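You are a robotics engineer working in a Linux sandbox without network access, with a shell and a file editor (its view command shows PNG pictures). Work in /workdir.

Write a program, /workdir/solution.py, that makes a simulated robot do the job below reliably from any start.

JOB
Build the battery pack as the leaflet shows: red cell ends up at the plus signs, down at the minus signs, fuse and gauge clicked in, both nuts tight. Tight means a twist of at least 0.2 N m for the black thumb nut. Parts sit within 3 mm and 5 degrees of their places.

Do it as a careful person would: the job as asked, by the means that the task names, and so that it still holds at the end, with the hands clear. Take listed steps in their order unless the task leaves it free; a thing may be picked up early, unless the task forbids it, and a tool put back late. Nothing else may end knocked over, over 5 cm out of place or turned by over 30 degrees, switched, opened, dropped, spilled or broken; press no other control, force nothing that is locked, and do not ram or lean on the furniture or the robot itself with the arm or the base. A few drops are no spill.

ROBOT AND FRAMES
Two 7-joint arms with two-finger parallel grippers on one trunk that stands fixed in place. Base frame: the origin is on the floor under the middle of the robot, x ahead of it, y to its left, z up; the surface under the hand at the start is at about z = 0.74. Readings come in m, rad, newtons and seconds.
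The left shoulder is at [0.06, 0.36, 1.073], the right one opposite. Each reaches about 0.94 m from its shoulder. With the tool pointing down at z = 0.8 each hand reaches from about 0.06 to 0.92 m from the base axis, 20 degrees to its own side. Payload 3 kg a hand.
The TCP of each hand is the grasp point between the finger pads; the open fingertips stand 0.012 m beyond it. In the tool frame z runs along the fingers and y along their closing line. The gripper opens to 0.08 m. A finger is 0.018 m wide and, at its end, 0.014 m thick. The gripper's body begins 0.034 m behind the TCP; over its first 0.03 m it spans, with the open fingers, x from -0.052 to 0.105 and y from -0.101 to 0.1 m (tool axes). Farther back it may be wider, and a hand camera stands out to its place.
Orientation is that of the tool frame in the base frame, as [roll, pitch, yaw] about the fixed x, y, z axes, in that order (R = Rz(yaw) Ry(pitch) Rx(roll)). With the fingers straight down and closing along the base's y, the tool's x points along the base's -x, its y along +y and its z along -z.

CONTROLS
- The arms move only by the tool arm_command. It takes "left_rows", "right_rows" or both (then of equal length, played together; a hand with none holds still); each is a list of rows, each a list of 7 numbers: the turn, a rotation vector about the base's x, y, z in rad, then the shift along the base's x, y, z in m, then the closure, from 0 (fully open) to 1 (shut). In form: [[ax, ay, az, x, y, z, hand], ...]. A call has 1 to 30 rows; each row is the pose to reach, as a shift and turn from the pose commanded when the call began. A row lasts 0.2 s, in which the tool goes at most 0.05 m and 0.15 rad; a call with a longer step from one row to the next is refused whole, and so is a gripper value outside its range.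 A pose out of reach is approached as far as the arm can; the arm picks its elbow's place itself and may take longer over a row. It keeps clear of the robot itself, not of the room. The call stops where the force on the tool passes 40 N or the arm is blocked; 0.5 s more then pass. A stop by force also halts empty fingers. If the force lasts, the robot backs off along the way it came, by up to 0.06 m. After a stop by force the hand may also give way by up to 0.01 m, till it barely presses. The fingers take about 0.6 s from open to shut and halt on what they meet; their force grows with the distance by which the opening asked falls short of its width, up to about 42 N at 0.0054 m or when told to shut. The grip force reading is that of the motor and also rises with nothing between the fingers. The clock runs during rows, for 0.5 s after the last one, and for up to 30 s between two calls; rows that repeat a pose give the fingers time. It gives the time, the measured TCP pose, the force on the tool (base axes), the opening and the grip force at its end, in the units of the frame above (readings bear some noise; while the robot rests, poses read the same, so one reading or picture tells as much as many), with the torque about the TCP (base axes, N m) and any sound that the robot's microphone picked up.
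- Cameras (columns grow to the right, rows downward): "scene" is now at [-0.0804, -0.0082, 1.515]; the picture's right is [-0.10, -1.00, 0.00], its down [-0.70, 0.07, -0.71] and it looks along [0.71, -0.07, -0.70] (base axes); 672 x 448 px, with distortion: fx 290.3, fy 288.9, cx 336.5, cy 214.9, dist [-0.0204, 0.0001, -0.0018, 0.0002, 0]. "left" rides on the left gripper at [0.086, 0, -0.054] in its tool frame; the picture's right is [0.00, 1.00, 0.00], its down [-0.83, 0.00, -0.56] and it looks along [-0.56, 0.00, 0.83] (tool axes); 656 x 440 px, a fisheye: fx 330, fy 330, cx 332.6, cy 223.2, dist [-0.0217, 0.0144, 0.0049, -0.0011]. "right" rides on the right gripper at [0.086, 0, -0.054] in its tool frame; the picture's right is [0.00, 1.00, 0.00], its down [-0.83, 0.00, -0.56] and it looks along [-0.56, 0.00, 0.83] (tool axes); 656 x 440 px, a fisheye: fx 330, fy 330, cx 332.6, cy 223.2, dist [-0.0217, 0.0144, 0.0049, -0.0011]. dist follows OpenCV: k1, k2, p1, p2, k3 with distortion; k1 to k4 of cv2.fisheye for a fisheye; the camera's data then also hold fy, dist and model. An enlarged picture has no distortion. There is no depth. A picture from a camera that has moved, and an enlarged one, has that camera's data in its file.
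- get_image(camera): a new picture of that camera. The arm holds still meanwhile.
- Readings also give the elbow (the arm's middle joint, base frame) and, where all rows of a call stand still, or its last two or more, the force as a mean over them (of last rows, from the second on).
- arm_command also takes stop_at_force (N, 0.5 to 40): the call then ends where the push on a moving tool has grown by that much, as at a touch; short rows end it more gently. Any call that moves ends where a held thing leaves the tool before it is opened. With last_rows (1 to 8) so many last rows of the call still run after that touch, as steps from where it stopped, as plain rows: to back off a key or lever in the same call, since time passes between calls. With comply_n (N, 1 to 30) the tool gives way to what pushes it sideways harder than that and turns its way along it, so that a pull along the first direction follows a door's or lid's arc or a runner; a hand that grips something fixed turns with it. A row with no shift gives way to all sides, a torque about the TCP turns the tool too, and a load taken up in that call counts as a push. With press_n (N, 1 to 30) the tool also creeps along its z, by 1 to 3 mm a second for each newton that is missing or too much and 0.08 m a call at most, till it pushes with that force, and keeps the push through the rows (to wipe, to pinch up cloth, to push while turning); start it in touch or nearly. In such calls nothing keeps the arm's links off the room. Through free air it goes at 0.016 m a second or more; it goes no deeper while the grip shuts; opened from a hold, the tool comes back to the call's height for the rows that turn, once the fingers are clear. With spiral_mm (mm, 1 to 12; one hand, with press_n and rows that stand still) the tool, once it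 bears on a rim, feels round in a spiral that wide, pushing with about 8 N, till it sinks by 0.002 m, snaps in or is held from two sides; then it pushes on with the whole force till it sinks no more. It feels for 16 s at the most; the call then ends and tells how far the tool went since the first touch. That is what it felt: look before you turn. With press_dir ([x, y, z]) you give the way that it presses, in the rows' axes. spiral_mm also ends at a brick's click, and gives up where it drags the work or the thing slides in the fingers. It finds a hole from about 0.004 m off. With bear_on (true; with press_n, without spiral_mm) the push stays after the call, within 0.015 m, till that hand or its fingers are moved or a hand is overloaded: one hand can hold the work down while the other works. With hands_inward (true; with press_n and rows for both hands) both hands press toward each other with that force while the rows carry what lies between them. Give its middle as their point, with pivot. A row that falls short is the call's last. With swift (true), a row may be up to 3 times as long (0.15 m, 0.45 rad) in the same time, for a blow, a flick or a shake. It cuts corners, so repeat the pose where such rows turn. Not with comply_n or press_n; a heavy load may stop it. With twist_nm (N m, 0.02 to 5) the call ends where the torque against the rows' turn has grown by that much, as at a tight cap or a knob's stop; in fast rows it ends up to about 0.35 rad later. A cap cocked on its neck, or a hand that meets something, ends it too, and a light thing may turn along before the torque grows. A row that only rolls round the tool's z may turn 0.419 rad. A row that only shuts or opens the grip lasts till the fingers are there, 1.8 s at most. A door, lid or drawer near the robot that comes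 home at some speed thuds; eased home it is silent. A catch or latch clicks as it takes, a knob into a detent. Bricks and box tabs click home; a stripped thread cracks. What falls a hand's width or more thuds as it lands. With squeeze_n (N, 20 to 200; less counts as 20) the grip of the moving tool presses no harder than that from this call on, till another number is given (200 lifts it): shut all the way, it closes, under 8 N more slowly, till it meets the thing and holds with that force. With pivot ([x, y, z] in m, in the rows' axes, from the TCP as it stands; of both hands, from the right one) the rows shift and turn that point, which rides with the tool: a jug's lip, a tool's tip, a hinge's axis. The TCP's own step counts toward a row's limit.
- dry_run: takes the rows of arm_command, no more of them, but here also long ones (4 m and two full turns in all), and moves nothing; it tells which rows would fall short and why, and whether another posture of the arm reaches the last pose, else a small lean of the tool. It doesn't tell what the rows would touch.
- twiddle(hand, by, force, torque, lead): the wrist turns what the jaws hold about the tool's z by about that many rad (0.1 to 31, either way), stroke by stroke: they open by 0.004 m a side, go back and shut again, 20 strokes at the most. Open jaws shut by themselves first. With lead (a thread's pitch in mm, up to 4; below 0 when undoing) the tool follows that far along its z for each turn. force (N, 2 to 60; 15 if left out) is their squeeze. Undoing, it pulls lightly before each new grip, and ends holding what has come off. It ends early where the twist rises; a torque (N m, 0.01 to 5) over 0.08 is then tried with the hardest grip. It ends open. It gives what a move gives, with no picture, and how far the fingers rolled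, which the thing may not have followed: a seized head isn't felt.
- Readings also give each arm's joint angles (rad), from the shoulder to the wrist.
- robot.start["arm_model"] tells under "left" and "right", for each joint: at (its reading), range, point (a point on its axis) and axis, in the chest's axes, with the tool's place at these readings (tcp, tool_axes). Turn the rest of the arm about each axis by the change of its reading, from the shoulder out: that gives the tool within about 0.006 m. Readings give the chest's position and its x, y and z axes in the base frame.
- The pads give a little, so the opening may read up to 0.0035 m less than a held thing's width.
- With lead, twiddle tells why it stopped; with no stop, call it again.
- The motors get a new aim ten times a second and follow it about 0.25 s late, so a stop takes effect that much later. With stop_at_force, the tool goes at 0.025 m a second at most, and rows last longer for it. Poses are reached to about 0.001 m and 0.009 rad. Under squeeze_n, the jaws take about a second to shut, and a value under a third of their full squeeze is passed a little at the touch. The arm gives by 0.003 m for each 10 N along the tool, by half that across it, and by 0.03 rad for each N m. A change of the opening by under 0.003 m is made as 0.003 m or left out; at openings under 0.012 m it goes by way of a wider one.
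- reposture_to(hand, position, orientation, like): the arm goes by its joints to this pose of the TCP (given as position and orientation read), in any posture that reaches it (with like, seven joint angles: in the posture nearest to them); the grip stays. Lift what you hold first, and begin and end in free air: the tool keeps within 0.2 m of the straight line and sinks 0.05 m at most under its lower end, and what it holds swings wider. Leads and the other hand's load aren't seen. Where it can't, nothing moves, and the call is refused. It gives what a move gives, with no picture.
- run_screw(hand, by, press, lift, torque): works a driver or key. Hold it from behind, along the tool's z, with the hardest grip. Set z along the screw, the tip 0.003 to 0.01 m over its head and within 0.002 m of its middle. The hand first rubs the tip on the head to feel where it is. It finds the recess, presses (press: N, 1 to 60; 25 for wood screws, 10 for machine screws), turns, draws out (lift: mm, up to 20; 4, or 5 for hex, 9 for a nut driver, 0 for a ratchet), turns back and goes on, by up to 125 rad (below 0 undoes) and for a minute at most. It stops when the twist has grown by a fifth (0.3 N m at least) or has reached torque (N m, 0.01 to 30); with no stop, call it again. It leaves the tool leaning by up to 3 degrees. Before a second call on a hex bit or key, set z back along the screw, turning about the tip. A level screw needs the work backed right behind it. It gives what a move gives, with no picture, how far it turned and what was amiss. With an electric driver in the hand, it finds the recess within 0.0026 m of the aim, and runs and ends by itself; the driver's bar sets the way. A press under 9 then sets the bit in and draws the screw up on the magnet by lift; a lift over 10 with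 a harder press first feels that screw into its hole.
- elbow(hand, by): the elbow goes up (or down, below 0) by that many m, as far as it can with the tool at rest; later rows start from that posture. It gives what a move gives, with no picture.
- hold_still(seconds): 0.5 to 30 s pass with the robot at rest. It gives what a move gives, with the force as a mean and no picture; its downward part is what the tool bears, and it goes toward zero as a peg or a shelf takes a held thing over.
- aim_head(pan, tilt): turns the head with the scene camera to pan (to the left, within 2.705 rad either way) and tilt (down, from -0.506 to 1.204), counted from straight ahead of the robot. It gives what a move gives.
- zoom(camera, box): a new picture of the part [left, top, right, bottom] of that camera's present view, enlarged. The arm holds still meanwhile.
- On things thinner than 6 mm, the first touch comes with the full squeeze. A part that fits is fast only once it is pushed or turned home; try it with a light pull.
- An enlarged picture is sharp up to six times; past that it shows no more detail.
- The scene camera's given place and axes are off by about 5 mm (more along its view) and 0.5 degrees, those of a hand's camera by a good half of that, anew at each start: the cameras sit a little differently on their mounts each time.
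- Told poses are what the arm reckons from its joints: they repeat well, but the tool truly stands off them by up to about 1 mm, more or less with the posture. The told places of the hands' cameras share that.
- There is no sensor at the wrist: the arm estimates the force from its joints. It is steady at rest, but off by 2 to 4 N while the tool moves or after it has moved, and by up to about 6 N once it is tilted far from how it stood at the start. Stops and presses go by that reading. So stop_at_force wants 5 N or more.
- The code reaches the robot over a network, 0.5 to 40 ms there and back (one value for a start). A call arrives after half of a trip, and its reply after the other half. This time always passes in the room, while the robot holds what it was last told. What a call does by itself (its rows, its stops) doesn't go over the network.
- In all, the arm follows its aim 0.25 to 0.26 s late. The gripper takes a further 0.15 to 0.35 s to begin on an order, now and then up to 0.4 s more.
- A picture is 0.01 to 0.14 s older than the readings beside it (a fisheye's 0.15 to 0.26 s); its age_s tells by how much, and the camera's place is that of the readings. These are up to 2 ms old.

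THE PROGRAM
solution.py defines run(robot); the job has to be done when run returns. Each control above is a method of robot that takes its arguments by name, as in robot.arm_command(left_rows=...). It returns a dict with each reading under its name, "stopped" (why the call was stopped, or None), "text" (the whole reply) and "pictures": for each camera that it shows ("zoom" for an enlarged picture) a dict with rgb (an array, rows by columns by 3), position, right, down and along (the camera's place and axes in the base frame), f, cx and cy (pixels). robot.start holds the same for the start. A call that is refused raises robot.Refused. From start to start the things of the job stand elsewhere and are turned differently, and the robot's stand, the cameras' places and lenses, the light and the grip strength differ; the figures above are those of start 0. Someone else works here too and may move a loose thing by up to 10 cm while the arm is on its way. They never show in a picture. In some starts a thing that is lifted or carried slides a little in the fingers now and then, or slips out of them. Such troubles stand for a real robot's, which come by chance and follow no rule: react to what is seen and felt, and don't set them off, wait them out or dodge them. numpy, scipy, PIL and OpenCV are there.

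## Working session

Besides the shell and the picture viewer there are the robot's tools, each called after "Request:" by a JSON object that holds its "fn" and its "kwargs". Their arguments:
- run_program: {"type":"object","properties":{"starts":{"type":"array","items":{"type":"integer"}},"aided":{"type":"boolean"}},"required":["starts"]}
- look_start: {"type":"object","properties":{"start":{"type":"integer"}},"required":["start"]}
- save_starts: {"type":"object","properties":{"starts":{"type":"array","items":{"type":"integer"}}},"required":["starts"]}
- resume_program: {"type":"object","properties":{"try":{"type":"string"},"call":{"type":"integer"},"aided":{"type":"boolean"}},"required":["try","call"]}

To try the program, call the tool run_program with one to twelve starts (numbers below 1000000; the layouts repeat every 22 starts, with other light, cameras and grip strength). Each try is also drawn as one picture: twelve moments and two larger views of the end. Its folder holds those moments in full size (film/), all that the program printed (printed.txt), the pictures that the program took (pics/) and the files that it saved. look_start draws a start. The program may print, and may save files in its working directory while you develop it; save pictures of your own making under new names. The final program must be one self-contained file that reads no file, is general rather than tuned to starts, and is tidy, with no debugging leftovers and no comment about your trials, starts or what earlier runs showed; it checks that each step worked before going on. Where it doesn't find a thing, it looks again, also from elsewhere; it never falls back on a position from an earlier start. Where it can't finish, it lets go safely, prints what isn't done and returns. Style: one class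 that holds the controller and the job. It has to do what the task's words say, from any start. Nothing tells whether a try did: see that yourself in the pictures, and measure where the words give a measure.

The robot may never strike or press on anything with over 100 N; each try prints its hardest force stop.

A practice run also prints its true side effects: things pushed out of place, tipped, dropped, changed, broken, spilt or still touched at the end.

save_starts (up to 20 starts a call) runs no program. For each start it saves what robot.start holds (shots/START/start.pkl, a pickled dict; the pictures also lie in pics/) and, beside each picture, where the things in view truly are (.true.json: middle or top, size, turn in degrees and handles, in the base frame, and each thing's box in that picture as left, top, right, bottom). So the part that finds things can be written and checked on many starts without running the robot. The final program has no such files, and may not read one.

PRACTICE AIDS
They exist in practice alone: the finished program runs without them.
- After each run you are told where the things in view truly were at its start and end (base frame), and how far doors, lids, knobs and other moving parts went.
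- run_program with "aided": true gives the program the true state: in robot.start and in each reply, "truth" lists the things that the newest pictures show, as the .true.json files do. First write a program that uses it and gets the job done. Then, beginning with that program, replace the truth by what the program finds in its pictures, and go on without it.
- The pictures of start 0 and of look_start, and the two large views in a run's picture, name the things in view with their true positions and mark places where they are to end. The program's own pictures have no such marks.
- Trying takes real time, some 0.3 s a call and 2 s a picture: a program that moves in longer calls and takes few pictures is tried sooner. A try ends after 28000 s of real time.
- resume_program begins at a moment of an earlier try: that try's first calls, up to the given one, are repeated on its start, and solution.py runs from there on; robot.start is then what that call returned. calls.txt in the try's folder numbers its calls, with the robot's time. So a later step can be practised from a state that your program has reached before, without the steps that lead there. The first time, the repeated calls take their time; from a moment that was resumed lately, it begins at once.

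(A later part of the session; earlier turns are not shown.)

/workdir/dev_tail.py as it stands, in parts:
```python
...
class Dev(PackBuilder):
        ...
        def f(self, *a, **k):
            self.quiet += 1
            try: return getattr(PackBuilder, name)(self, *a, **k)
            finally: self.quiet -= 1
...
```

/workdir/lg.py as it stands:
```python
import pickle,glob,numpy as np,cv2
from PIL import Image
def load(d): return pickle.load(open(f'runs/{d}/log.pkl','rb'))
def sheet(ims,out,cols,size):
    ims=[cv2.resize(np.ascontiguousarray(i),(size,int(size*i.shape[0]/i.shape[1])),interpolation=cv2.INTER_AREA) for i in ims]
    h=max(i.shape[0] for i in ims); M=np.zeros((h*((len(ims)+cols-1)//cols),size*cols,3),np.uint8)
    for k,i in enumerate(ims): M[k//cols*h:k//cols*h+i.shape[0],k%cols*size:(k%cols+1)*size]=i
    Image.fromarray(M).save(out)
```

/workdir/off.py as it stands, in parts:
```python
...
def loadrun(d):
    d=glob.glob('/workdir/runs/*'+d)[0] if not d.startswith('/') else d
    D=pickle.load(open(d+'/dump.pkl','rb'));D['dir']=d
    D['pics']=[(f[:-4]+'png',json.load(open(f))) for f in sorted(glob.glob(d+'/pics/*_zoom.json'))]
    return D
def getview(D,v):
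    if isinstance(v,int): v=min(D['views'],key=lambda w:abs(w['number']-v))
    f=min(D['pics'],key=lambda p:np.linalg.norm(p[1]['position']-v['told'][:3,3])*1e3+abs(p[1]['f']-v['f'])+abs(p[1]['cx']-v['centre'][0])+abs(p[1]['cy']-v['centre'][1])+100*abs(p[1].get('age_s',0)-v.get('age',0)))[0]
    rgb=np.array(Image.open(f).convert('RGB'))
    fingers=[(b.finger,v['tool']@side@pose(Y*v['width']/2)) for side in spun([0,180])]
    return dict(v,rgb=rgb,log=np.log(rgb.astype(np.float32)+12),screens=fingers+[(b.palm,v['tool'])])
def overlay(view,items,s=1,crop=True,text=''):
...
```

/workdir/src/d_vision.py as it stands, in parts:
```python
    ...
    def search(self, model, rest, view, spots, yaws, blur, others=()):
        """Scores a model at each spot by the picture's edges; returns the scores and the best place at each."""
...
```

View /workdir/v/a.png

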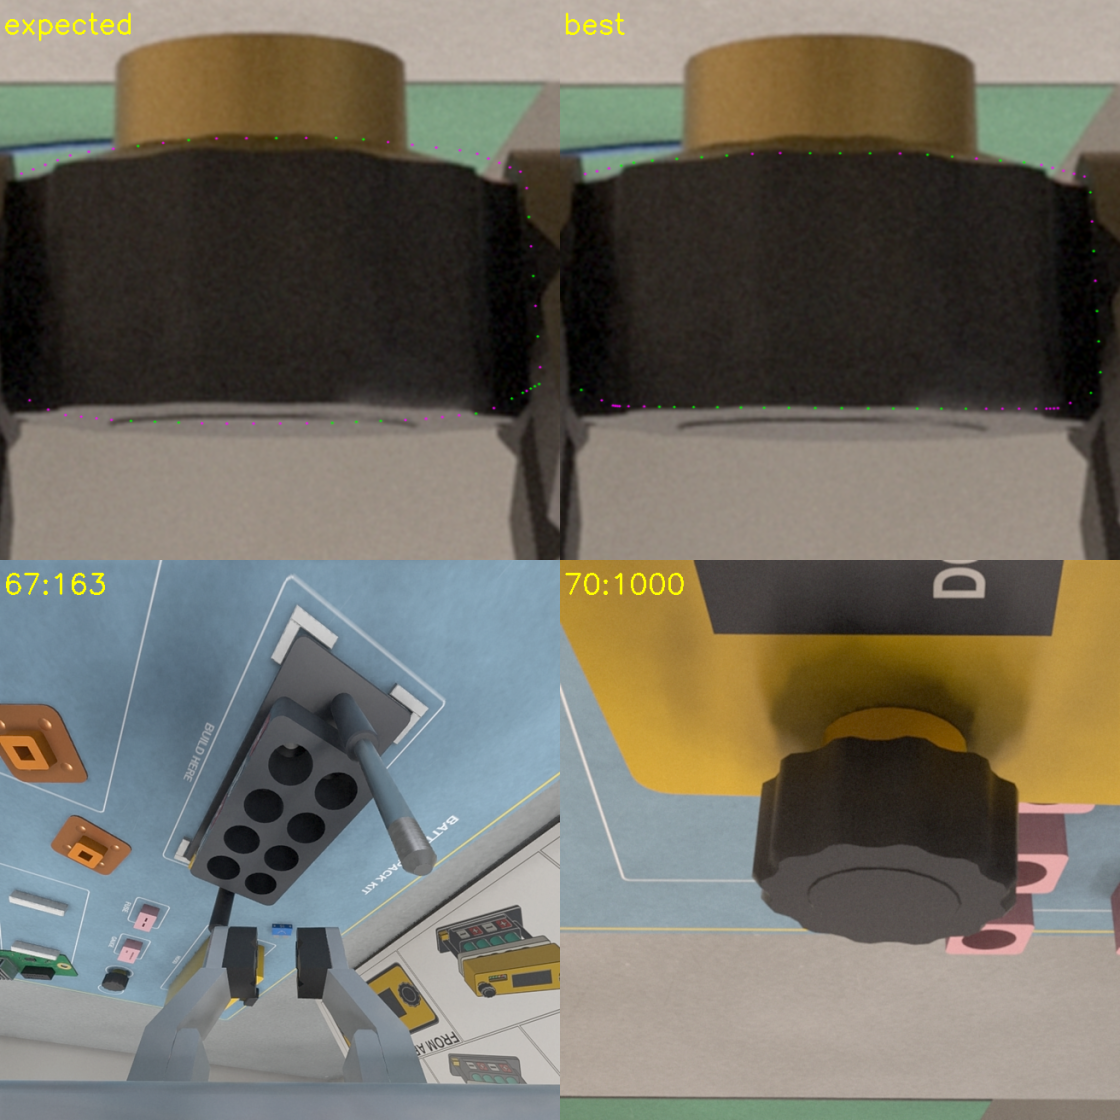

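```bash
cd /workdir && cat > w7.py <<'E'
exec(open('off.py').read())
import re
ims=[]
for r in ['046_start66','046_start68','046_start70','046_start71','046_start75','040_start26']:
    D=loadrun(r)
    for n in map(int,re.findall(r'grip nut v (\d+)',open(D['dir']+'/log.txt').read())):
        v=getview(D,n);F=[f for f in D['fits'] if f['view']==[n] and f['kind']=='nut']
        ims.append(overlay(v,[('nut',F[0]['start'])],3,text=f'{r[-2:]}:{n}'))
sheet(ims[:9],'v/a.png',3,500)
E
OMP_NUM_THREADS=1 python w7.py
```

```text
(no output)
```

View /workdir/v/a.png

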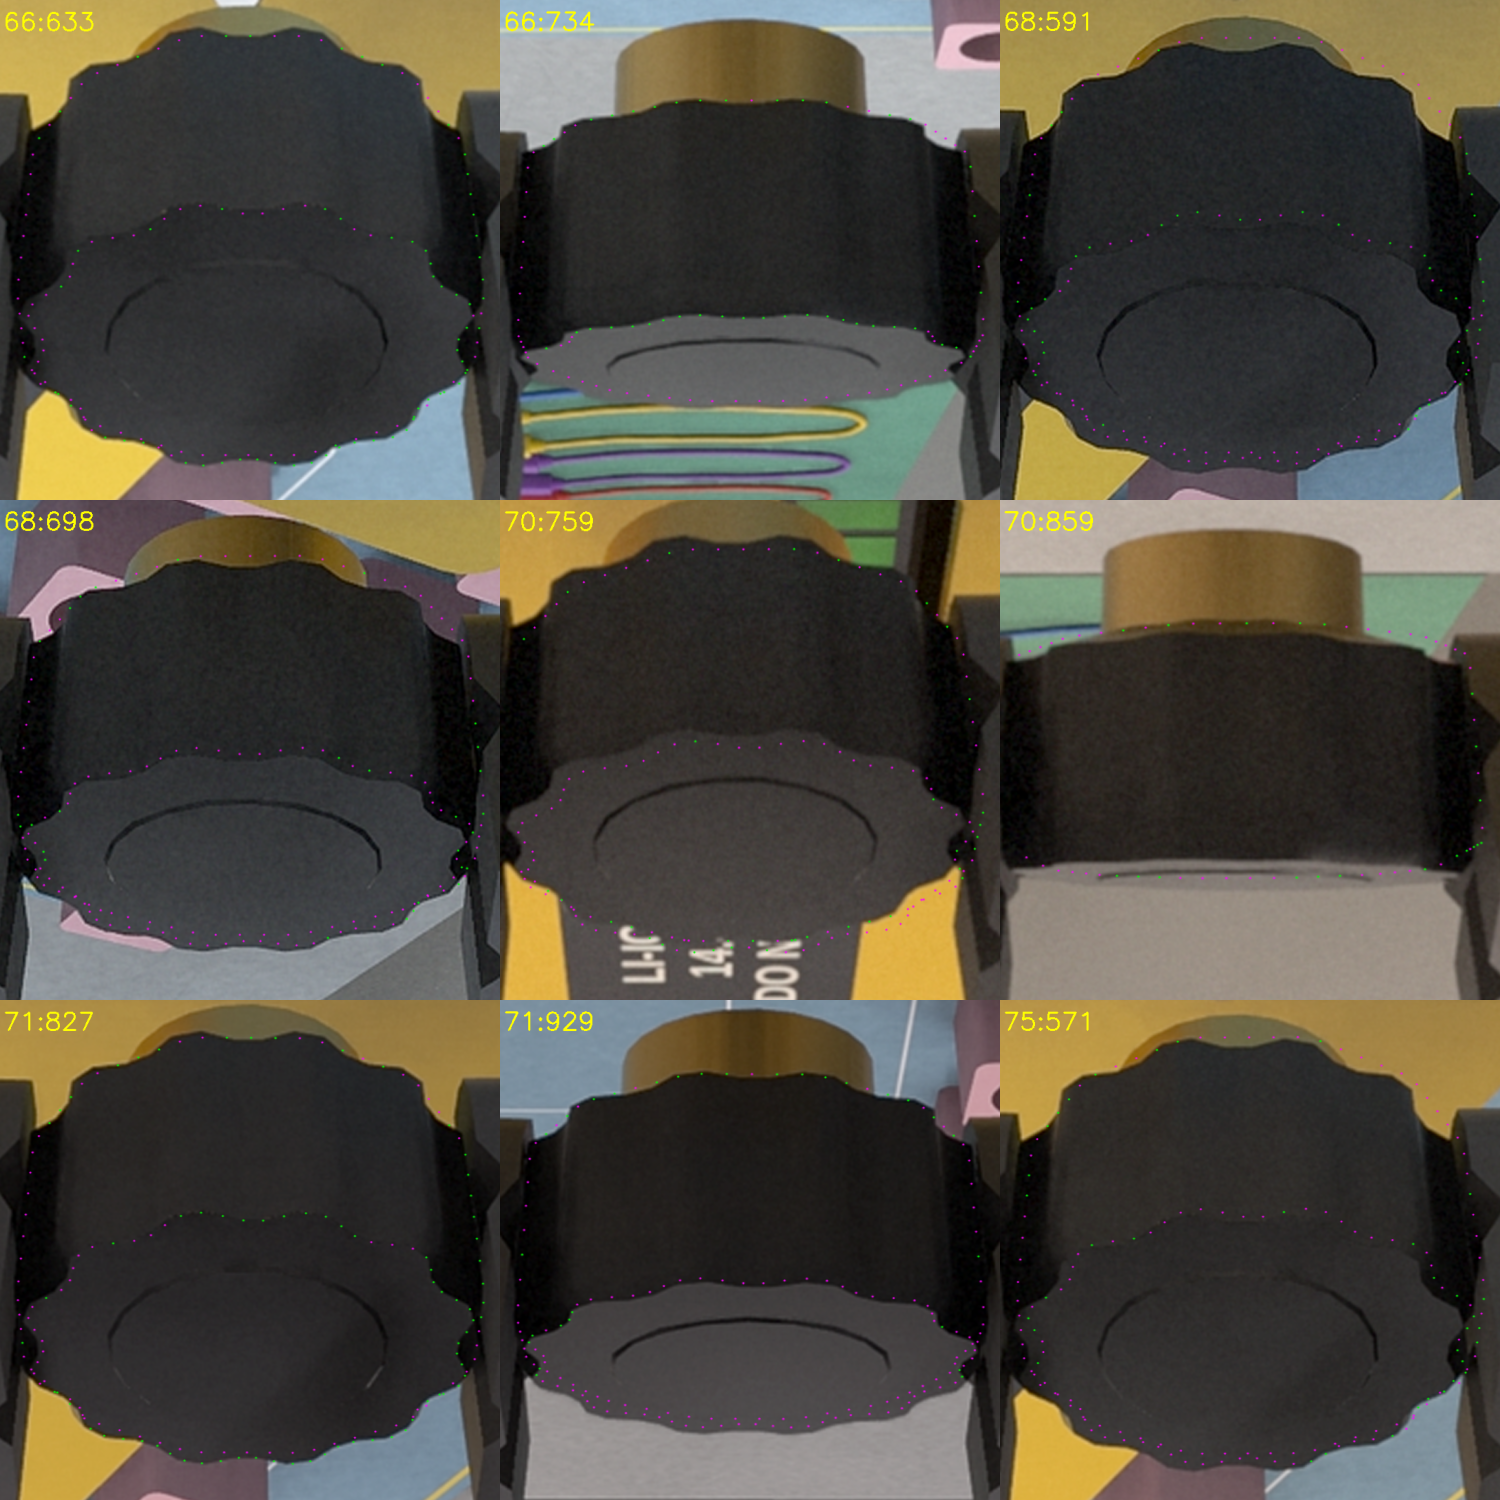

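```bash
cd /workdir && python - <<'E'
import glob,re,numpy as np
for f in sorted(glob.glob('runs/04[06]_*/log.txt')+glob.glob('runs/03[5-9]_*/log.txt')):
    rough=False
    for l in open(f):
        if 'HOP' in l: rough='rough' in l;lean=re.search(r'lean (\d+)',l).group(1)
        m=re.search(r'grip (\w+) v (\d+) best ([\d.]+) n \d+ moved \[(.*?)\] \[(.*?)\]',l)
        if m:
            s,r=np.array(m[4].split(),float),np.array(m[5].split(),float)
            if not rough and(np.linalg.norm(s)>2.6 or np.linalg.norm(r)>2.5): print(f[5:-8],m[1],m[2],'lean',lean,m[3],s,r)
E
```

```text
035_start3 link 193 lean 0 0.85 [ 0.3 -0.1  4.9] [ 0.  -0.2 -0. ]
035_start3 fuse 275 lean 30 0.93 [-2.9  0.1  2.4] [-0.   5.7  0.1]
035_start5 cell 167 lean 22 0.70 [-1.4  0.1  2.8] [ 0.2  0.8 -0. ]
035_start6 cell 143 lean 7 0.75 [ 2.7  0.4 -1.5] [-0.1 -0.1  0.1]
035_start6 fuse 231 lean 14 0.85 [ 0.1  0.7 -0.5] [-2.2  0.6  1.3]
035_start6 fuse 259 lean 0 0.72 [-0.1  0.6 -0.6] [ 3.9 -0.3 -1. ]
035_start6 fuse 273 lean 0 0.74 [-1.   0.4 -2.3] [ 2.4 -0.3 -0.9]
035_start6 fuse 287 lean 0 0.71 [-0.6  0.7 -0.5] [ 4.1 -0.3 -1.2]
035_start6 fuse 301 lean 0 0.74 [-0.5  0.5 -0.6] [ 2.7 -0.1 -0.7]
035_start8 fuse 240 lean 14 0.95 [ 1.6 -0.1 -2. ] [ 2.2  0.8 -1.2]
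038_start0 fuse 238 lean 46 0.85 [-2.6  0.2  1.2] [-0.2 -3.6  0.1]
038_start0 gauge 328 lean 45 0.89 [-0.7 -0.3  1.1] [ 0.9 -3.7  1.3]
038_start0 hood 422 lean 7 0.82 [1.1 0.2 4.2] [-0.1  0.   0. ]
038_start0 nut 536 lean 22 0.63 [ 0.6 -0.1 -1.5] [-0.3 -3.5 -1.1]
038_start10 fuse 216 lean 15 0.46 [-1.9  0.  -0.5] [-1.9 -5.5  0.6]
038_start2 gauge 436 lean 7 0.80 [1.1 0.2 2.4] [-0.2 -0.2  0. ]
038_start5 cell 114 lean 30 0.85 [ 1.1 -0.7 -2.8] [-0.2  0.2  0.3]
038_start5 cell 167 lean 22 0.69 [-1.8  0.5  2.7] [-0.2  1.4  0.2]
038_start5 gauge 375 lean 2 0.75 [ 1.5 -0.7 -2.3] [ 0.6 -0.7  0.2]
038_start5 nut 532 lean 14 0.66 [ 2.  -0.5 -2.1] [-0.2 -0.2 -0.2]
038_start6 cell 83 lean 22 0.74 [-0.9 -0.   1.4] [0.1 3.8 0. ]
038_start6 cell 98 lean 22 0.69 [-1.2  0.1  1.2] [0.  3.6 0.1]
038_start6 fuse 224 lean 15 0.79 [-2.6  0.2  0.2] [ 0.   1.7 -0.3]
038_start6 gauge 325 lean 45 0.90 [ 0.1 -0.3 -1. ] [ 1.3 -3.5  1.5]
038_start7 frame 205 lean 7 0.83 [ 0.6 -0.5  3.6] [-0.1  0.1 -0. ]
038_start7 board 246 lean 0 0.74 [-1.  -0.1  0.7] [-0.1 -3.2  0.1]
038_start7 fuse 275 lean 50 0.80 [ 0.9 -0.3 -1.5] [-1.   4.   0.2]
038_start7 hood 395 lean 0 0.82 [ 0.4 -0.4  5.7] [-0.   0.1  0.1]
038_start8 fuse 246 lean 50 0.84 [ 0.8 -0.1 -0.1] [-0.8  5.4  0.5]
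038_start9 fuse 238 lean 0 0.75 [-0.1  0.3 -1.1] [ 3.8 -0.  -0.3]
040_start22 fuse 363 lean 46 0.89 [-1.1  0.1 -0.6] [ 0.9 -3.   0.1]
040_start23 fuse 434 lean 50 0.80 [-2.7 -0.6  1. ] [-0.3 -9.4  0.1]
040_start23 gauge 561 lean 45 0.86 [-0.1 -0.2 -0.4] [ 1.5 -2.2  1.7]
040_start24 cell 279 lean 38 0.56 [-3.   0.8  1.8] [ 0.2 -0.1 -0.5]
040_start24 cell 306 lean 38 0.61 [-0.4  0.3 -1.2] [-0.6  2.8  0.7]
040_start24 board 409 lean 0 0.86 [-0.2  0.1  3.9] [-0.1 -0.2  0.1]
040_start24 fuse 469 lean 15 0.85 [ 0.3  0.6 -0.1] [ 3.3 -0.   0.5]
040_start24 fuse 498 lean 50 0.83 [-0.1  0.2 -0.5] [ 0.3  4.3 -0.2]
040_start26 cell 225 lean 14 0.57 [ 2.6  0.6 -1.2] [-0.2 -1.6 -0.3]
040_start26 cell 289 lean 7 0.74 [ 2.7  0.1 -3.1] [ 0.5  1.5 -0.2]
040_start27 cell 353 lean 22 0.67 [-1.9  0.3  2.2] [ 0.4  1.9 -0.1]
040_start27 cell 447 lean 22 0.68 [-0.5  0.4  2.7] [-0.   1.7  0. ]
040_start27 gauge 745 lean 0 0.77 [ 1.1 -0.5 -2.8] [0.  0.6 0.1]
040_start28 cell 141 lean 22 0.59 [-2.1 -0.3  2. ] [-0.3  3.7  0.1]
040_start28 cell 231 lean 22 0.73 [-2.   0.2  3. ] [-0.1  1.5  0.1]
040_start28 gauge 494 lean 45 0.92 [ 1.3 -0.2 -0. ] [ 0.8 -2.3  1.1]
040_start29 fuse 317 lean 15 0.68 [-0.3 -0.2 -1. ] [ 2.8 -0.1 -1. ]
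040_start31 cell 633 lean 1 0.69 [ 1.9  0.1 -1.8] [-0.   1.6  0.1]
040_start32 fuse 313 lean 15 0.73 [-0.6  0.5  0.2] [ 2.9 -0.  -1.1]
040_start32 fuse 339 lean 50 0.86 [ 0.5  0.  -0.3] [-0.2 10.   0. ]
040_start32 fuse 388 lean 22 0.81 [-0.3  0.5 -1.7] [ 0.4 -7.1 -0.6]
046_start66 cell 141 lean 14 0.64 [-2.  -0.4  2.9] [-0.   1.8 -0.1]
046_start67 fuse 533 lean 53 0.82 [-2.4 -0.   1.1] [0.1 4.4 0.3]
046_start67 gauge 652 lean 45 0.87 [ 0.3 -0.4  0.1] [ 1.3 -3.5  1.5]
046_start68 link 290 lean 0 0.71 [-0.4 -0.3  4.1] [-0.1 -0.9 -0.1]
046_start68 fuse 383 lean 50 0.92 [-1.1 -0.   1.2] [ 0.  -6.2 -0.1]
046_start69 fuse 406 lean 0 0.66 [-1.5  0.3  0.6] [-3.3 -1.1  1.5]
046_start69 fuse 441 lean 53 0.87 [-2.5 -0.1  1.6] [ 0.2 -4.1  0.1]
046_start70 fuse 531 lean 0 0.93 [ 0.5  0.1 -0. ] [-3.3 -0.   0.7]
046_start70 fuse 552 lean 46 0.83 [-1.  -0.5  0.1] [-0.7 -4.   0.2]
046_start70 nut 859 lean 30 0.72 [ 0.  -0.2  0.4] [-0.4  3.6  0.3]
046_start72 fuse 404 lean 15 0.81 [-3.2  0.7 -0.2] [-1.5 -1.3  0.7]
046_start72 gauge 548 lean 45 0.86 [ 0.4 -0.2  2.5] [ 0.9 -3.6  1. ]
046_start74 nut 748 lean 9 0.62 [-1.1 -0.2 -0.8] [1.8 1.9 0.4]
046_start75 frame 235 lean 7 0.83 [ 0.7 -0.3  6.1] [0.2 0.1 0.1]
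046_start75 board 297 lean 0 0.84 [-0.1 -0.2  6.5] [-0.  -0.1 -0.1]
046_start75 fuse 350 lean 46 0.95 [ 0.9 -0.6 -0.9] [ 1.3 -6.  -1.3]
046_start75 gauge 478 lean 45 0.87 [ 0.1  0.  -0.5] [ 1.4 -2.1  1.1]
046_start76 link 303 lean 30 0.75 [ 1.4 -0.8  2.7] [ 0.2  3.  -0. ]
046_start76 fuse 375 lean 50 0.83 [-1.4  0.4 -0. ] [-0.6 -6.6  0.3]
```

```bash
cd /workdir; ls; wc -l src/*.py; cat src/a_head.py src/b_shapes.py
```

```text
__pycache__
bak
build.py
d1.py
d2.py
d3.py
dev_tail.py
dimfit.py
dims.py
drop.py
e1.py
e2.py
e3.py
ed.py
ex.py
full.py
g1.py
lg.py
lo.sh
lv.py
m1.py
m2.py
m3.py
m4.py
mont.py
o1.py
o2.py
o3.py
o4.py
o5.py
o6.py
o7.py
o8.py
off.py
p1.py
p2.py
p3.py
p4.py
p5.py
p6.py
p7.py
pics
q1.py
q2.py
q3.py
q4.py
q5.py
q6.py
q7.py
q8.py
q9.py
runs
s1.py
shots
solution.py
src
st.py
start0
surveys.pkl
t1.py
t11.py
t12.py
t13.py
t2.py
t3.py
t4.py
t5.py
t6.py
t7.py
t8.py
t9.py
tr.py
tri.py
v
vf.py
vl.py
vp.py
vq.py
vu.py
w1.py
w2.py
w3.py
w4.py
w5.py
w6.py
w7.py
   178 src/a_head.py
   192 src/b_shapes.py
   363 src/c_robot.py
   155 src/d_vision.py
   326 src/e_survey.py
   138 src/f_plan.py
   173 src/g_handle.py
   141 src/h_plug.py
   220 src/i_job.py
     4 src/z_run.py
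  1890 total
"""Builds the battery pack of the leaflet with two arms, guided by shape models of its parts."""

from itertools import product

import cv2
import numpy as np
from scipy import ndimage
from scipy.optimize import least_squares
from scipy.spatial import ConvexHull, cKDTree
from scipy.spatial.transform import Rotation

MM = 1e-3
DEG = np.pi / 180
X, Y, Z = np.eye(3)
DOWN = np.diag([-1.0, 1.0, -1.0])

# An edge is sought where one of these mixes of log(R, G, B) falls from its inside to its outside.
ANY, DARK, LIGHT, GREEN, YELLOW, WARM, BLUE, TEAL, RED = range(9)
MIXES = np.array([[0, 0, 0], [-.33, -.33, -.33], [.33, .33, .33], [-.6, 1, -.4], [.5, .5, -1],
                  [1, 0, -1], [-1, 0, 1], [-1, 1, 0], [1, -1, 0]], np.float32)


def turn(vector):
    return Rotation.from_rotvec(vector).as_matrix()


def turn_of(matrix):
    return Rotation.from_matrix(matrix[..., :3, :3]).as_rotvec()


def pose(position=(0, 0, 0), axes=np.eye(3)):
    """One frame, or many if several positions or axes are given."""
    result = np.zeros(np.broadcast_shapes(np.shape(position)[:-1], np.shape(axes)[:-2]) + (4, 4))
    result[..., :3, :3], result[..., :3, 3], result[..., 3, 3] = axes, position, 1
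    return result


def spun(degrees):
    """Frames turned about z."""
    return pose(axes=turn(np.multiply.outer(np.multiply(degrees, DEG), Z)))


def inverse(frame):
    return pose(-frame[:3, :3].T @ frame[:3, 3], frame[:3, :3].T)


def carry(frame, points):
    if frame.ndim == 2:
        return points @ frame[:3, :3].T + frame[:3, 3]
    return points @ frame[:, :3, :3].transpose(0, 2, 1) + frame[:, None, :3, 3]


def shifted(frame, shift):
    return pose(frame[..., :3, 3] + shift, frame[..., :3, :3])


def nudged(frame, change, about=None):
    """The frame shifted by change[:3] and turned by change[3:], at its own origin or in the frame about."""
    about = pose(frame[:3, 3]) if about is None else about
    return about @ pose(change[:3], turn(change[3:])) @ inverse(about) @ frame


def spreads(values):
    """Shifts in mm and turns in degrees, three of each by turns, in m and rad."""
    return np.multiply(values, np.resize(np.repeat([MM, DEG], 3), len(values)))


def unit(vectors):
    return vectors / (np.linalg.norm(vectors, axis=-1, keepdims=True) + 1e-12)


def oblong(length, width, z, at=(0, 0), radius=0.0):
    """A level rectangle with round corners, counterclockwise, in mm."""
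    points = []
    for quarter, corner in enumerate([(1, 1), (-1, 1), (-1, -1), (1, -1)]):
        middle = np.add(at, np.multiply(corner, (length / 2 - radius, width / 2 - radius)))
        for angle in (quarter + np.linspace(0, 1, 4 if radius else 1)) * np.pi / 2:
            points.append([*(middle + radius * np.array([np.cos(angle), np.sin(angle)])), z])
    return np.array(points)


def circle(diameter, z, at=(0, 0), sides=32):
    angle = np.arange(sides) * 2 * np.pi / sides
    return np.stack([at[0] + diameter / 2 * np.cos(angle), at[1] + diameter / 2 * np.sin(angle),
                     np.full(sides, z)], 1)


def block(length, width, low, high, at=(0, 0), radius=0.0, bevel=0.0):
    inner = (length - 2 * bevel, width - 2 * bevel)
    rings = [oblong(*inner, z, at, radius) for z in (low, high)]
    if bevel:
        rings += [oblong(*size, z, at) for z in (low + bevel, high - bevel)
                  for size in ((length, inner[1]), (inner[0], width))]
    return np.vstack(rings)


def rod(diameter, low, high, at=(0, 0), sides=32):
    return np.vstack([circle(diameter, z, at, sides) for z in (low, high)])


def upright(loop, y):
    """A level loop stood up on the wall at y, facing away from the origin."""
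    stood = np.stack([loop[:, 0], np.full(len(loop), y), loop[:, 1]], 1)
    return stood if y < 0 else stood[::-1]


def girth(points):
    return np.median(np.ptp(points, axis=0)) * MM


def shape(solids, marks=(), bands=(), spacing=2.0):
    """A model from convex solids (corners, outline mix, crease mix), flat marks (loop, mix)
    and the edges of bands round its z axis (loop, the way out of the band, mix)."""
    planes, corners, lines = [], [], []
    for points, rim, crease in solids:
        hull = ConvexHull(points)
        planes.append(np.unique(hull.equations.round(6), axis=0) * [1, 1, 1, MM])
        corners.append(points[hull.vertices] * MM)
        for face, neighbours in enumerate(hull.neighbors):
            for skipped, other in enumerate(neighbours):
                one, two = hull.equations[face, :3], hull.equations[other, :3]
                if other > face and one @ two < 0.9999 and rim is not None:
                    start, end = points[np.delete(hull.simplices[face], skipped)]
                    sharp = crease is not None and one @ two < 0.5
                    lines.append((start, end, one, two, one + two, rim, crease if sharp else -1, girth(points)))
    for loop, mix in marks:
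        following = np.roll(loop, -1, axis=0)
        normal = unit(np.cross(loop, following).sum(0))
        lines += [(start, end, normal, normal, np.cross(end - start, normal), -1, mix, girth(loop))
                  for start, end in zip(loop, following)]
    for loop, out, mix in bands:
        for start, end in zip(loop, np.roll(loop, -1, axis=0)):
            normal = unit((start + end) * [1, 1, 0])
            lines.append((start, end, normal, normal, out, -1, mix, girth(loop)))
    samples = []
    for start, end, *rest in lines:
        length = np.linalg.norm(end - start)
        count = max(1, round(length / spacing))
        samples += [((start + (end - start) * (k + 0.5) / count) * MM, (end - start) / length, *rest,
                     length / count / spacing) for k in range(count)]
    names = ("point", "tangent", "face1", "face2", "out", "rim", "crease", "girth", "weight")
    model = {name: np.array(column) for name, column in zip(names, zip(*samples))}
    return dict(model, planes=planes, corners=corners, extent=np.vstack(corners))


def skin(solids, spacing):
    """Points spread over the surfaces of convex solids (corners in m), their corners among them."""
    points = [np.vstack(solids)]
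    for corners in solids:
        for a, b, c in corners[ConvexHull(corners).simplices]:
            count = int(2 * max(np.linalg.norm(side) for side in (b - a, c - a, c - b)) / spacing) + 1
            one, two = (share.ravel() / count for share in np.indices((count + 1, count + 1)))
            points.append((a + one[:, None] * (b - a) + two[:, None] * (c - a))[one + two <= 1.001])
    points = np.vstack(points)
    first = np.unique(np.floor(points / spacing), axis=0, return_index=True)[1]
    return points[np.union1d(first, np.arange(sum(map(len, solids))))]


def widened(heights, reach):
    return cv2.dilate(heights, cv2.getStructuringElement(cv2.MORPH_ELLIPSE, (2 * reach + 1,) * 2))


def attitude(swing, yaw):
    """Tool axes: straight down with that yaw, then leant by the level rotation vector swing."""
    return turn(swing) @ turn(np.multiply.outer(yaw, Z)) @ DOWN


def swing_and_yaw(tool):
    across = np.cross(-Z, tool[:3, 2])
    swing = unit(across) * np.arctan2(np.linalg.norm(across), -tool[2, 2])
    level = turn(-swing) @ tool[:3, :3] @ DOWN
    return swing, np.arctan2(level[1, 0], level[0, 0])


def wrapped(angle):
    return (angle + np.pi) % (2 * np.pi) - np.pi


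# The kit, in mm. In each part's own frame x points right and y back as the leaflet shows it, z up.
POSTS = [(-62, 0), (62, 0)]
PEGS = [(-24, 0), (24, 0)]
PLUS_SLOTS = [(x, y) for x in (-36, 12) for y in (12, -12)]
MINUS_SLOTS = [(x, y) for x in (-12, 36) for y in (12, -12)]
FOAMS = [(x, y) for x in (-173, -227, -281, -335) for y in (-125, -63)]
FOAM_TOP = 22
FUSE_STAND = (165, -36.3, 9.4)
FUSE_SOCKET, GAUGE_SOCKET, SOCKET_TOP = (-34, -10), (34, -11), 10.6
SOCKETS = dict(fuse=FUSE_SOCKET, gauge=GAUGE_SOCKET)
PINS = [(2.54 * k, 3) for k in range(-3, 4)] + [(-7.62, -3), (-5.08, -3)]
BLADES = [(-4.6, 0), (4.6, 0)]
MAT_TOP = 0.748
WALL = 0.65      # the hands stay within so many m to the right of the holder, as the table ends at a wall
FLIPPED, ON_BACK, ON_FRONT = (pose(axes=turn(X * angle * DEG)) for angle in (180, -90, 90))
FACES = np.array([pose(), FLIPPED, ON_BACK, ON_FRONT, ON_BACK @ spun(90), ON_BACK @ spun(-90)])
SEATS = dict(holder=0, cell=38.4, frame=59.5, link=71, board=80.6, fuse=91.2, gauge=91.2, hood=78.5, nut=110.5)
STEPS = [("holder", "holder", [(0, 0)], pose()),
         ("cells with the red end up", "cell", PLUS_SLOTS, pose()),
         ("cells with the red end down", "cell", MINUS_SLOTS, FLIPPED),
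         ("frame", "frame", [(0, 0)], pose()), ("link plates", "link", PEGS, pose()),
         ("board", "board", [(0, 0)], pose()), ("fuse", "fuse", [FUSE_SOCKET], pose()),
         ("gauge", "gauge", [GAUGE_SOCKET], pose()), ("hood", "hood", [(0, 0)], pose()),
         ("thumb nuts", "nut", POSTS, pose())]
LOPSIDED = ("holder", "board", "hood")   # these look much the same, but are not, when turned end for end
FASTENERS = ("fuse", "gauge", "nut")     # these are home only once they have clicked or are tight
THREAD = 6.2     # how far a nut runs down its post, at 1 mm a turn

STROKE = 120     # by how many degrees a nut is turned with one grip
PLAY = 8 * MM    # by how much the jaws open wider than what they take
HOP = 3.0        # the cost of setting a part down on the way, against those of grips and postures

# The hand, in mm in the tool's frame; a finger as it stands when shut.
CAMERA_AXES = np.array([[0, 1, 0], [-0.83, 0, -0.56], [-0.56, 0, 0.83]])
FINGER = [np.vstack([oblong(13, 14, 12, (0, 7)), block(18, 14, -6, 9.5, (0, 7))]),
          np.vstack([oblong(18, 6, -6, (0, 11)), block(21, 15.5, -37, -27, (0, 18.75))])]
PALM = [np.vstack([oblong(34, 180, -35), oblong(42, 204, -46), oblong(64, 204, -103)]),
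        block(20, 30, -78, -44, (-42, 0)), block(24, 22, -21, 1) @ CAMERA_AXES + [86, 0, -54],
        np.vstack([oblong(9, 10, -61, (85, 0)), oblong(9, 10, -84, (28, 0))]),
        rod(100, -160, -103, sides=12), rod(150, -260, -170, sides=12)]
# The wrist and the forearm as balls of this radius, at so many m along the wrist's hinge and along the forearm.
BALL, BALLS = 0.05, np.array([(0, 0), (0.04, 0), (0.08, 0), (0.08, -0.06), (0.08, -0.12), (0, -0.12)])


def make_models():
    holder = shape(
        [(block(150, 64, 0, 6, radius=4), None, None), (block(104, 56, 6, 38, radius=5), DARK, ANY),
         (block(16, 15.6, 6, 15.5, (66, -20), bevel=1), YELLOW, None)]
        + [(rod(10.9, 6, 59, at, 24), DARK, ANY) for at in POSTS]
        + [(np.vstack([rod(5.8, 59, 115, at, 24), circle(3, 117, at, 24)]), ANY, None) for at in POSTS],
        [(circle(19, 38, at), DARK) for at in PLUS_SLOTS + MINUS_SLOTS]
        + [(upright(oblong(17.2, 17.3, 0, (x, 23.8), 2), -28), mix)
           for slots, mix in ((PLUS_SLOTS, RED), (MINUS_SLOTS, LIGHT)) for x, _ in slots[::2]])
    mat = shape([(block(768, 329, -8, 0, (0, -25), 8), None, None)],
                [(oblong(762.7, 323.4, 0, (0, -25), 6), YELLOW), (oblong(757.8, 317.8, 0, (0, -25), 4), BLUE)],
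                spacing=10)
    stand = shape([(block(27, 14, -9, 0, radius=0.8), WARM, None)], [(oblong(6.1, 1.7, 0, at), DARK) for at in BLADES],
                  spacing=1)
    rails = shape([(block(30, 16, 0, 9.4, (232, -36)), WARM, None)]
                  + [(block(6.3, 40, 0, 8, (x, -120)), WARM, None) for x in (191, 281)])
    foam = shape([(block(27.8, 27.8, 0, FOAM_TOP, radius=3), WARM, LIGHT)], [(circle(19.5, FOAM_TOP), DARK)],
                 spacing=1.5)
    cell = shape([(np.vstack([rod(18.4, -31.8, 31.3), rod(17, -32.5, 32)]), TEAL, None)],
                 [(circle(15.2, 32), RED), (circle(7.4, 32.05, sides=16), BLUE), (circle(14, -32.5)[::-1], RED)],
                 [(circle(18.41, 26), Z, RED), (circle(18.41, 21), -Z, RED)])
    frame = shape(
        [(block(144, 54, 0, 10, radius=4.7), ANY, LIGHT)] + [(rod(14, 10, 21, at, 24), ANY, None) for at in POSTS]
        + [(np.vstack([block(7, 7, 10, 17.5, at), oblong(4, 4, 20.2, at)]), ANY, None) for at in PEGS],
        [(circle(19.6, 10, at), ANY) for at in PLUS_SLOTS + MINUS_SLOTS]
        + [(circle(7, 21, at, 16), DARK) for at in POSTS])
    link = shape([(block(43, 43, 0, 1.5, radius=6), WARM, None), (block(18, 18, 1.5, 9.5, radius=2), ANY, ANY)],
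                 [(oblong(7.7, 7.7, 9.5), DARK)], spacing=1.5)
    board = shape(
        [(block(140, 50, 0, 1.6, radius=3), GREEN, None), (block(22, 30, 1.6, 14.6), ANY, None),
         (block(24, 11.1, 1.6, SOCKET_TOP, FUSE_SOCKET, 1), DARK, ANY),
         (block(28, 13, 1.6, SOCKET_TOP, GAUGE_SOCKET, 1), DARK, ANY)],
        [(circle(14.1, 1.6, at), WARM) for at in POSTS] + [(circle(6.9, 1.6, at, 16), BLUE) for at in POSTS]
        + [(oblong(5.9, 1.4, SOCKET_TOP, np.add(FUSE_SOCKET, at)), DARK) for at in BLADES]
        + [(oblong(1.4, 1.4, SOCKET_TOP, np.add(GAUGE_SOCKET, at)), DARK) for at in PINS])
    fuse = shape([(block(18.3, 4.5, 0, 10.2, bevel=0.3), BLUE, None),
                  (block(19.3, 5.3, 9.6, 12.4, bevel=0.5), BLUE, None)]
                 + [(block(5.25, 0.7, -7, 0.3, at), ANY, None) for at in BLADES],
                 [(oblong(1.5, 1.6, 12.45, (x, 0)), WARM) for x in (7.2, -7.2)], spacing=0.8)
    case = np.vstack([oblong(28 - 2 * inset, 12.9 - 2 * inset, z, radius=0.3 if inset else 0.9)
                      for inset, z in ((1.2, 0), (0, 1.2), (0, 11.7), (1.2, 12.9))])
    gauge = shape([(case, DARK, None)] + [(block(0.8, 0.8, -6.9, 0.3, at), ANY, None) for at in PINS],
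                  [(oblong(3.9, 8.2, 13.1, (5 * k - 10, 0)), mix)
                   for k, mix in enumerate((RED, WARM, GREEN, GREEN, GREEN))], spacing=1.2)
    hood = shape([(block(148, 58, 0, 32, radius=4), YELLOW, ANY)],
                 [(circle(6.8, 32, at, 16), DARK) for at in POSTS]
                 + [(oblong(55.8, 29.8, 32, (-16, 0)), DARK), (oblong(29.6, 13.7, 32, (34, -11), 1.5), DARK)])
    lobes = circle(1, 0, sides=72) * np.resize(23.5 - 1.2 * np.cos(np.arange(6) * np.pi / 3), (72, 1)) + 16.4 * Z
    knob = carry(spun(15), np.vstack([rod(26, 5.8, 15.4, sides=12), circle(22, 16.3, sides=12)]))
    nut = shape([(knob, DARK, None), (rod(16.5, 0, 5.8), None, None)], [(lobes, ANY)], spacing=1.3)
    lean = turn(X * 62 * DEG).T
    leaflet = shape([(np.vstack([oblong(420, 297, 0, (0, 148.5)) @ lean, oblong(420, 170, -2, (0, 86))]), LIGHT, None)],
                    [(oblong(133, 52.5, 0.1, (127.5, 45.8), 3) @ lean, YELLOW),
                     (oblong(50, 26.5, 0.1, (113, 44.8)) @ lean, DARK)], spacing=6)
    socket = shape([(block(26, 12, -9, 0), DARK, ANY)], spacing=1.5)
    return dict(leaflet=leaflet, holder=holder, mat=mat, stand=stand, rails=rails, foam=foam, socket=socket, cell=cell,
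                frame=frame, link=link, board=board, fuse=fuse, gauge=gauge, hood=hood, nut=nut)


def pinches(point, closing, width, leans, cost=0.0, up=Z, lifts=(0,), rolls=(0,), sides=(1, -1)):
    """Ways to hold a part, as (tool frame in the part's frame, width, cost).

    The pads close along closing, centred over point, their lowest corners level with it or lifts higher."""
    result = []
    for lift, lean, roll, side in product(lifts, leans, rolls, sides):
        along = turn(side * closing * lean * DEG) @ -up
        axes = np.stack([np.cross(side * closing, along), side * closing, along], 1) @ turn(X * roll * DEG)
        pad = np.vstack([oblong(size, width + 4, z - 3) for size, z in ((13, 12), (18, 9.5))]) @ axes.T
        centre = point + up * (lift - (pad @ up).min()) - 3 * axes[:, 2]
        result.append((pose(centre * MM, axes), width * MM,
                       cost + 0.3 * lift + 0.4 * (lean / 30) ** 2 + (roll / 8) ** 2))
    return result


def snatches(corners, up, low, leans, rolls=(0,), angles=range(0, 180, 15)):
    """Rough ways to hold these corners from any side, good enough to move a part to a better place."""
    result = []
    for angle in angles:
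        closing = turn(up * angle * DEG) @ X
        across = np.cross(up, closing)
        reach = corners @ closing
        ends = [(corners[abs(reach - end) < 1.5] @ across).mean() for end in (reach.min(), reach.max())]
        point = closing * (reach.min() + reach.max()) / 2 + across * np.mean(ends) + up * low
        skew = min(abs(ends[0] - ends[1]) / np.ptp(reach), 1)
        result += pinches(point, closing, np.ptp(reach), leans, 3 * skew, up, rolls=rolls)
    return result


def make_kinds(models):
    """For each kind of part: how many there are, its symmetry, the ways it rests, its colours,
    the things that are of a like colour, and its grips."""
    leans = (0, 7, -7, 14, -14, 22, -22, 30, -30, 38, -38, 46, -46)
    steep = (0, 15, -15, 30, -30, 40, -40, 45, -45, 50, -50)
    level, dark = [pose()], (0, -0.5, -0.5)
    darks = ("holder", "board", "hood", "nut", "gauge", "leaflet")
    warms = ("link", "hood", "foam", "stand", "rails", "leaflet")
    return dict(
        holder=dict(
            count=1, turns=1, rests=level, colours=[(dark, 0.45, 0.3)], like=darks,
            firm=[grip for at in POSTS for grip in pinches((*at, 92), X, 5.8, leans[:7])],
            touch=[grip for closing in spun(np.arange(-40, 41, 10))[:, :3, 1]
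                   for grip in pinches((0, 0, 42), closing, 0, leans[:7])]),
        hood=dict(
            count=1, turns=1, rests=level, colours=[((0.5, 0.5, -1), 0.8, 0.4)], like=("link", "leaflet"),
            firm=[grip for x in (0, 20, -20, 38, -38, 55, -55)
                  for grip in pinches((x, 0, 18), Y, 58, leans, abs(x) / 50)],
            rough=[grip for roll in (6, 12, 17)
                   for grip in pinches((0, 0, 3 + roll / 4), Y, 58 + roll / 3, steep[:5], rolls=(roll, -roll))]),
        board=dict(
            count=1, turns=1, rests=level, colours=[((-0.6, 1, -0.4), 0.14, 0.25)], like=("cell",),
            firm=pinches((0, 0, 3.5), Y, 30, leans) + pinches((0, 6, 5), X, 22, leans, 2)
            + [grip for x in (30, -30, 50, -50) for grip in pinches((x, 0, -3), Y, 50, leans, 2 + abs(x) / 50)]),
        frame=dict(
            count=1, turns=2, rests=level, colours=[((1, 0, 0), 0.3, 0.35)], like=warms,
            firm=[grip for x in (0, 20, 40, 58) for grip in pinches((x, 0, 2.5), Y, 54, leans, x / 50)]
            + [grip for closing in (X, Y) for grip in pinches((24, 0, 11), closing, 7, leans, 3)]),
        cell=dict(
            count=8, turns=24, rests=[pose(), FLIPPED], stands=level + list(spun(np.arange(0, 360, 45)) @ ON_BACK),
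            nests=[(32.5, pose()), (32.5, FLIPPED)],
            lifts=(22, 25, 29), colours=[((-1, 1, 0), 0.12, 0.1)], like=("cell", "board"),
            firm=[grip for up in (Z, -Z) for lean in leans
                  for grip in pinches(up * (12.5 - abs(lean) / 12), Y, 18.4, [lean], up=up, sides=[1])],
            weak=[grip for z in (15, -15) for grip in pinches((-7, 0, z), Y, 18.4, (38, -38, 45, -45), up=X)],
            rough=[grip for z, skew in product(range(-28, 29, 2), range(-16, 17, 4))
                   for grip in pinches((-6, 0, z), turn(X * skew * DEG) @ Y, 18.4 + abs(skew) / 4,
                                       (0,) if skew else (0, 20, -20), (z / 22) ** 2 + abs(skew) / 8, X)]),
        link=dict(
            count=2, turns=4, rests=level, colours=[((1, 0, -1), 0.6, 0.35)], like=warms,
            firm=pinches((0, 0, 2.7), Y, 18, leans, lifts=(0, 2), sides=[1]),
            rough=snatches(models["link"]["corners"][1] / MM, Z, 2.5, range(-48, 49, 6), (0, 8, -8),
                           range(0, 90, 15))),
        fuse=dict(
            count=1, turns=2, rests=[ON_FRONT, ON_BACK], colours=[((-1, 0, 1), 0.25, 0.25)], like=("cell",),
            firm=pinches((0, 0, 2.5), Y, 5, leans[:9], sides=[1]),
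            weak=pinches(9 * Z - 1.7 * Y, X, 18.6, np.outer((1, -1), (0, 15, 30, 34, 40, 46, 50, 53)).ravel(), up=Y),
            rough=snatches(np.vstack(models["fuse"]["corners"][:2]) / MM, Y, -1.7, leans[5:], angles=range(-45, 46, 15))),
        nut=dict(
            count=2, turns=12, rests=level, lifts=(THREAD,), colours=[(dark, 0.45, 0.5)], like=darks,
            firm=pinches((0, 0, 4), Y, 25.2, leans, sides=[1])),
        gauge=dict(
            count=1, turns=1, rests=[ON_FRONT], stands=[ON_FRONT, ON_BACK], nests=[(FOAM_TOP, pose())],
            colours=[(dark, 0.45, 0.45), ((0.7, 0.3, -1), 0.75, 0.03)], like=darks,
            firm=pinches((0, 0, 3), Y, 13, leans[:9]),
            weak=[grip for up in (Y, -Y) for grip in pinches(13 * Z - 5 * up, X, 28, steep, up=up, lifts=(0, 2, 4))],
            rough=[grip for up in (Y, -Y) for low in (-5, -1)
                   for grip in snatches(models["gauge"]["extent"] / MM, up, low, steep[:7])]))
```

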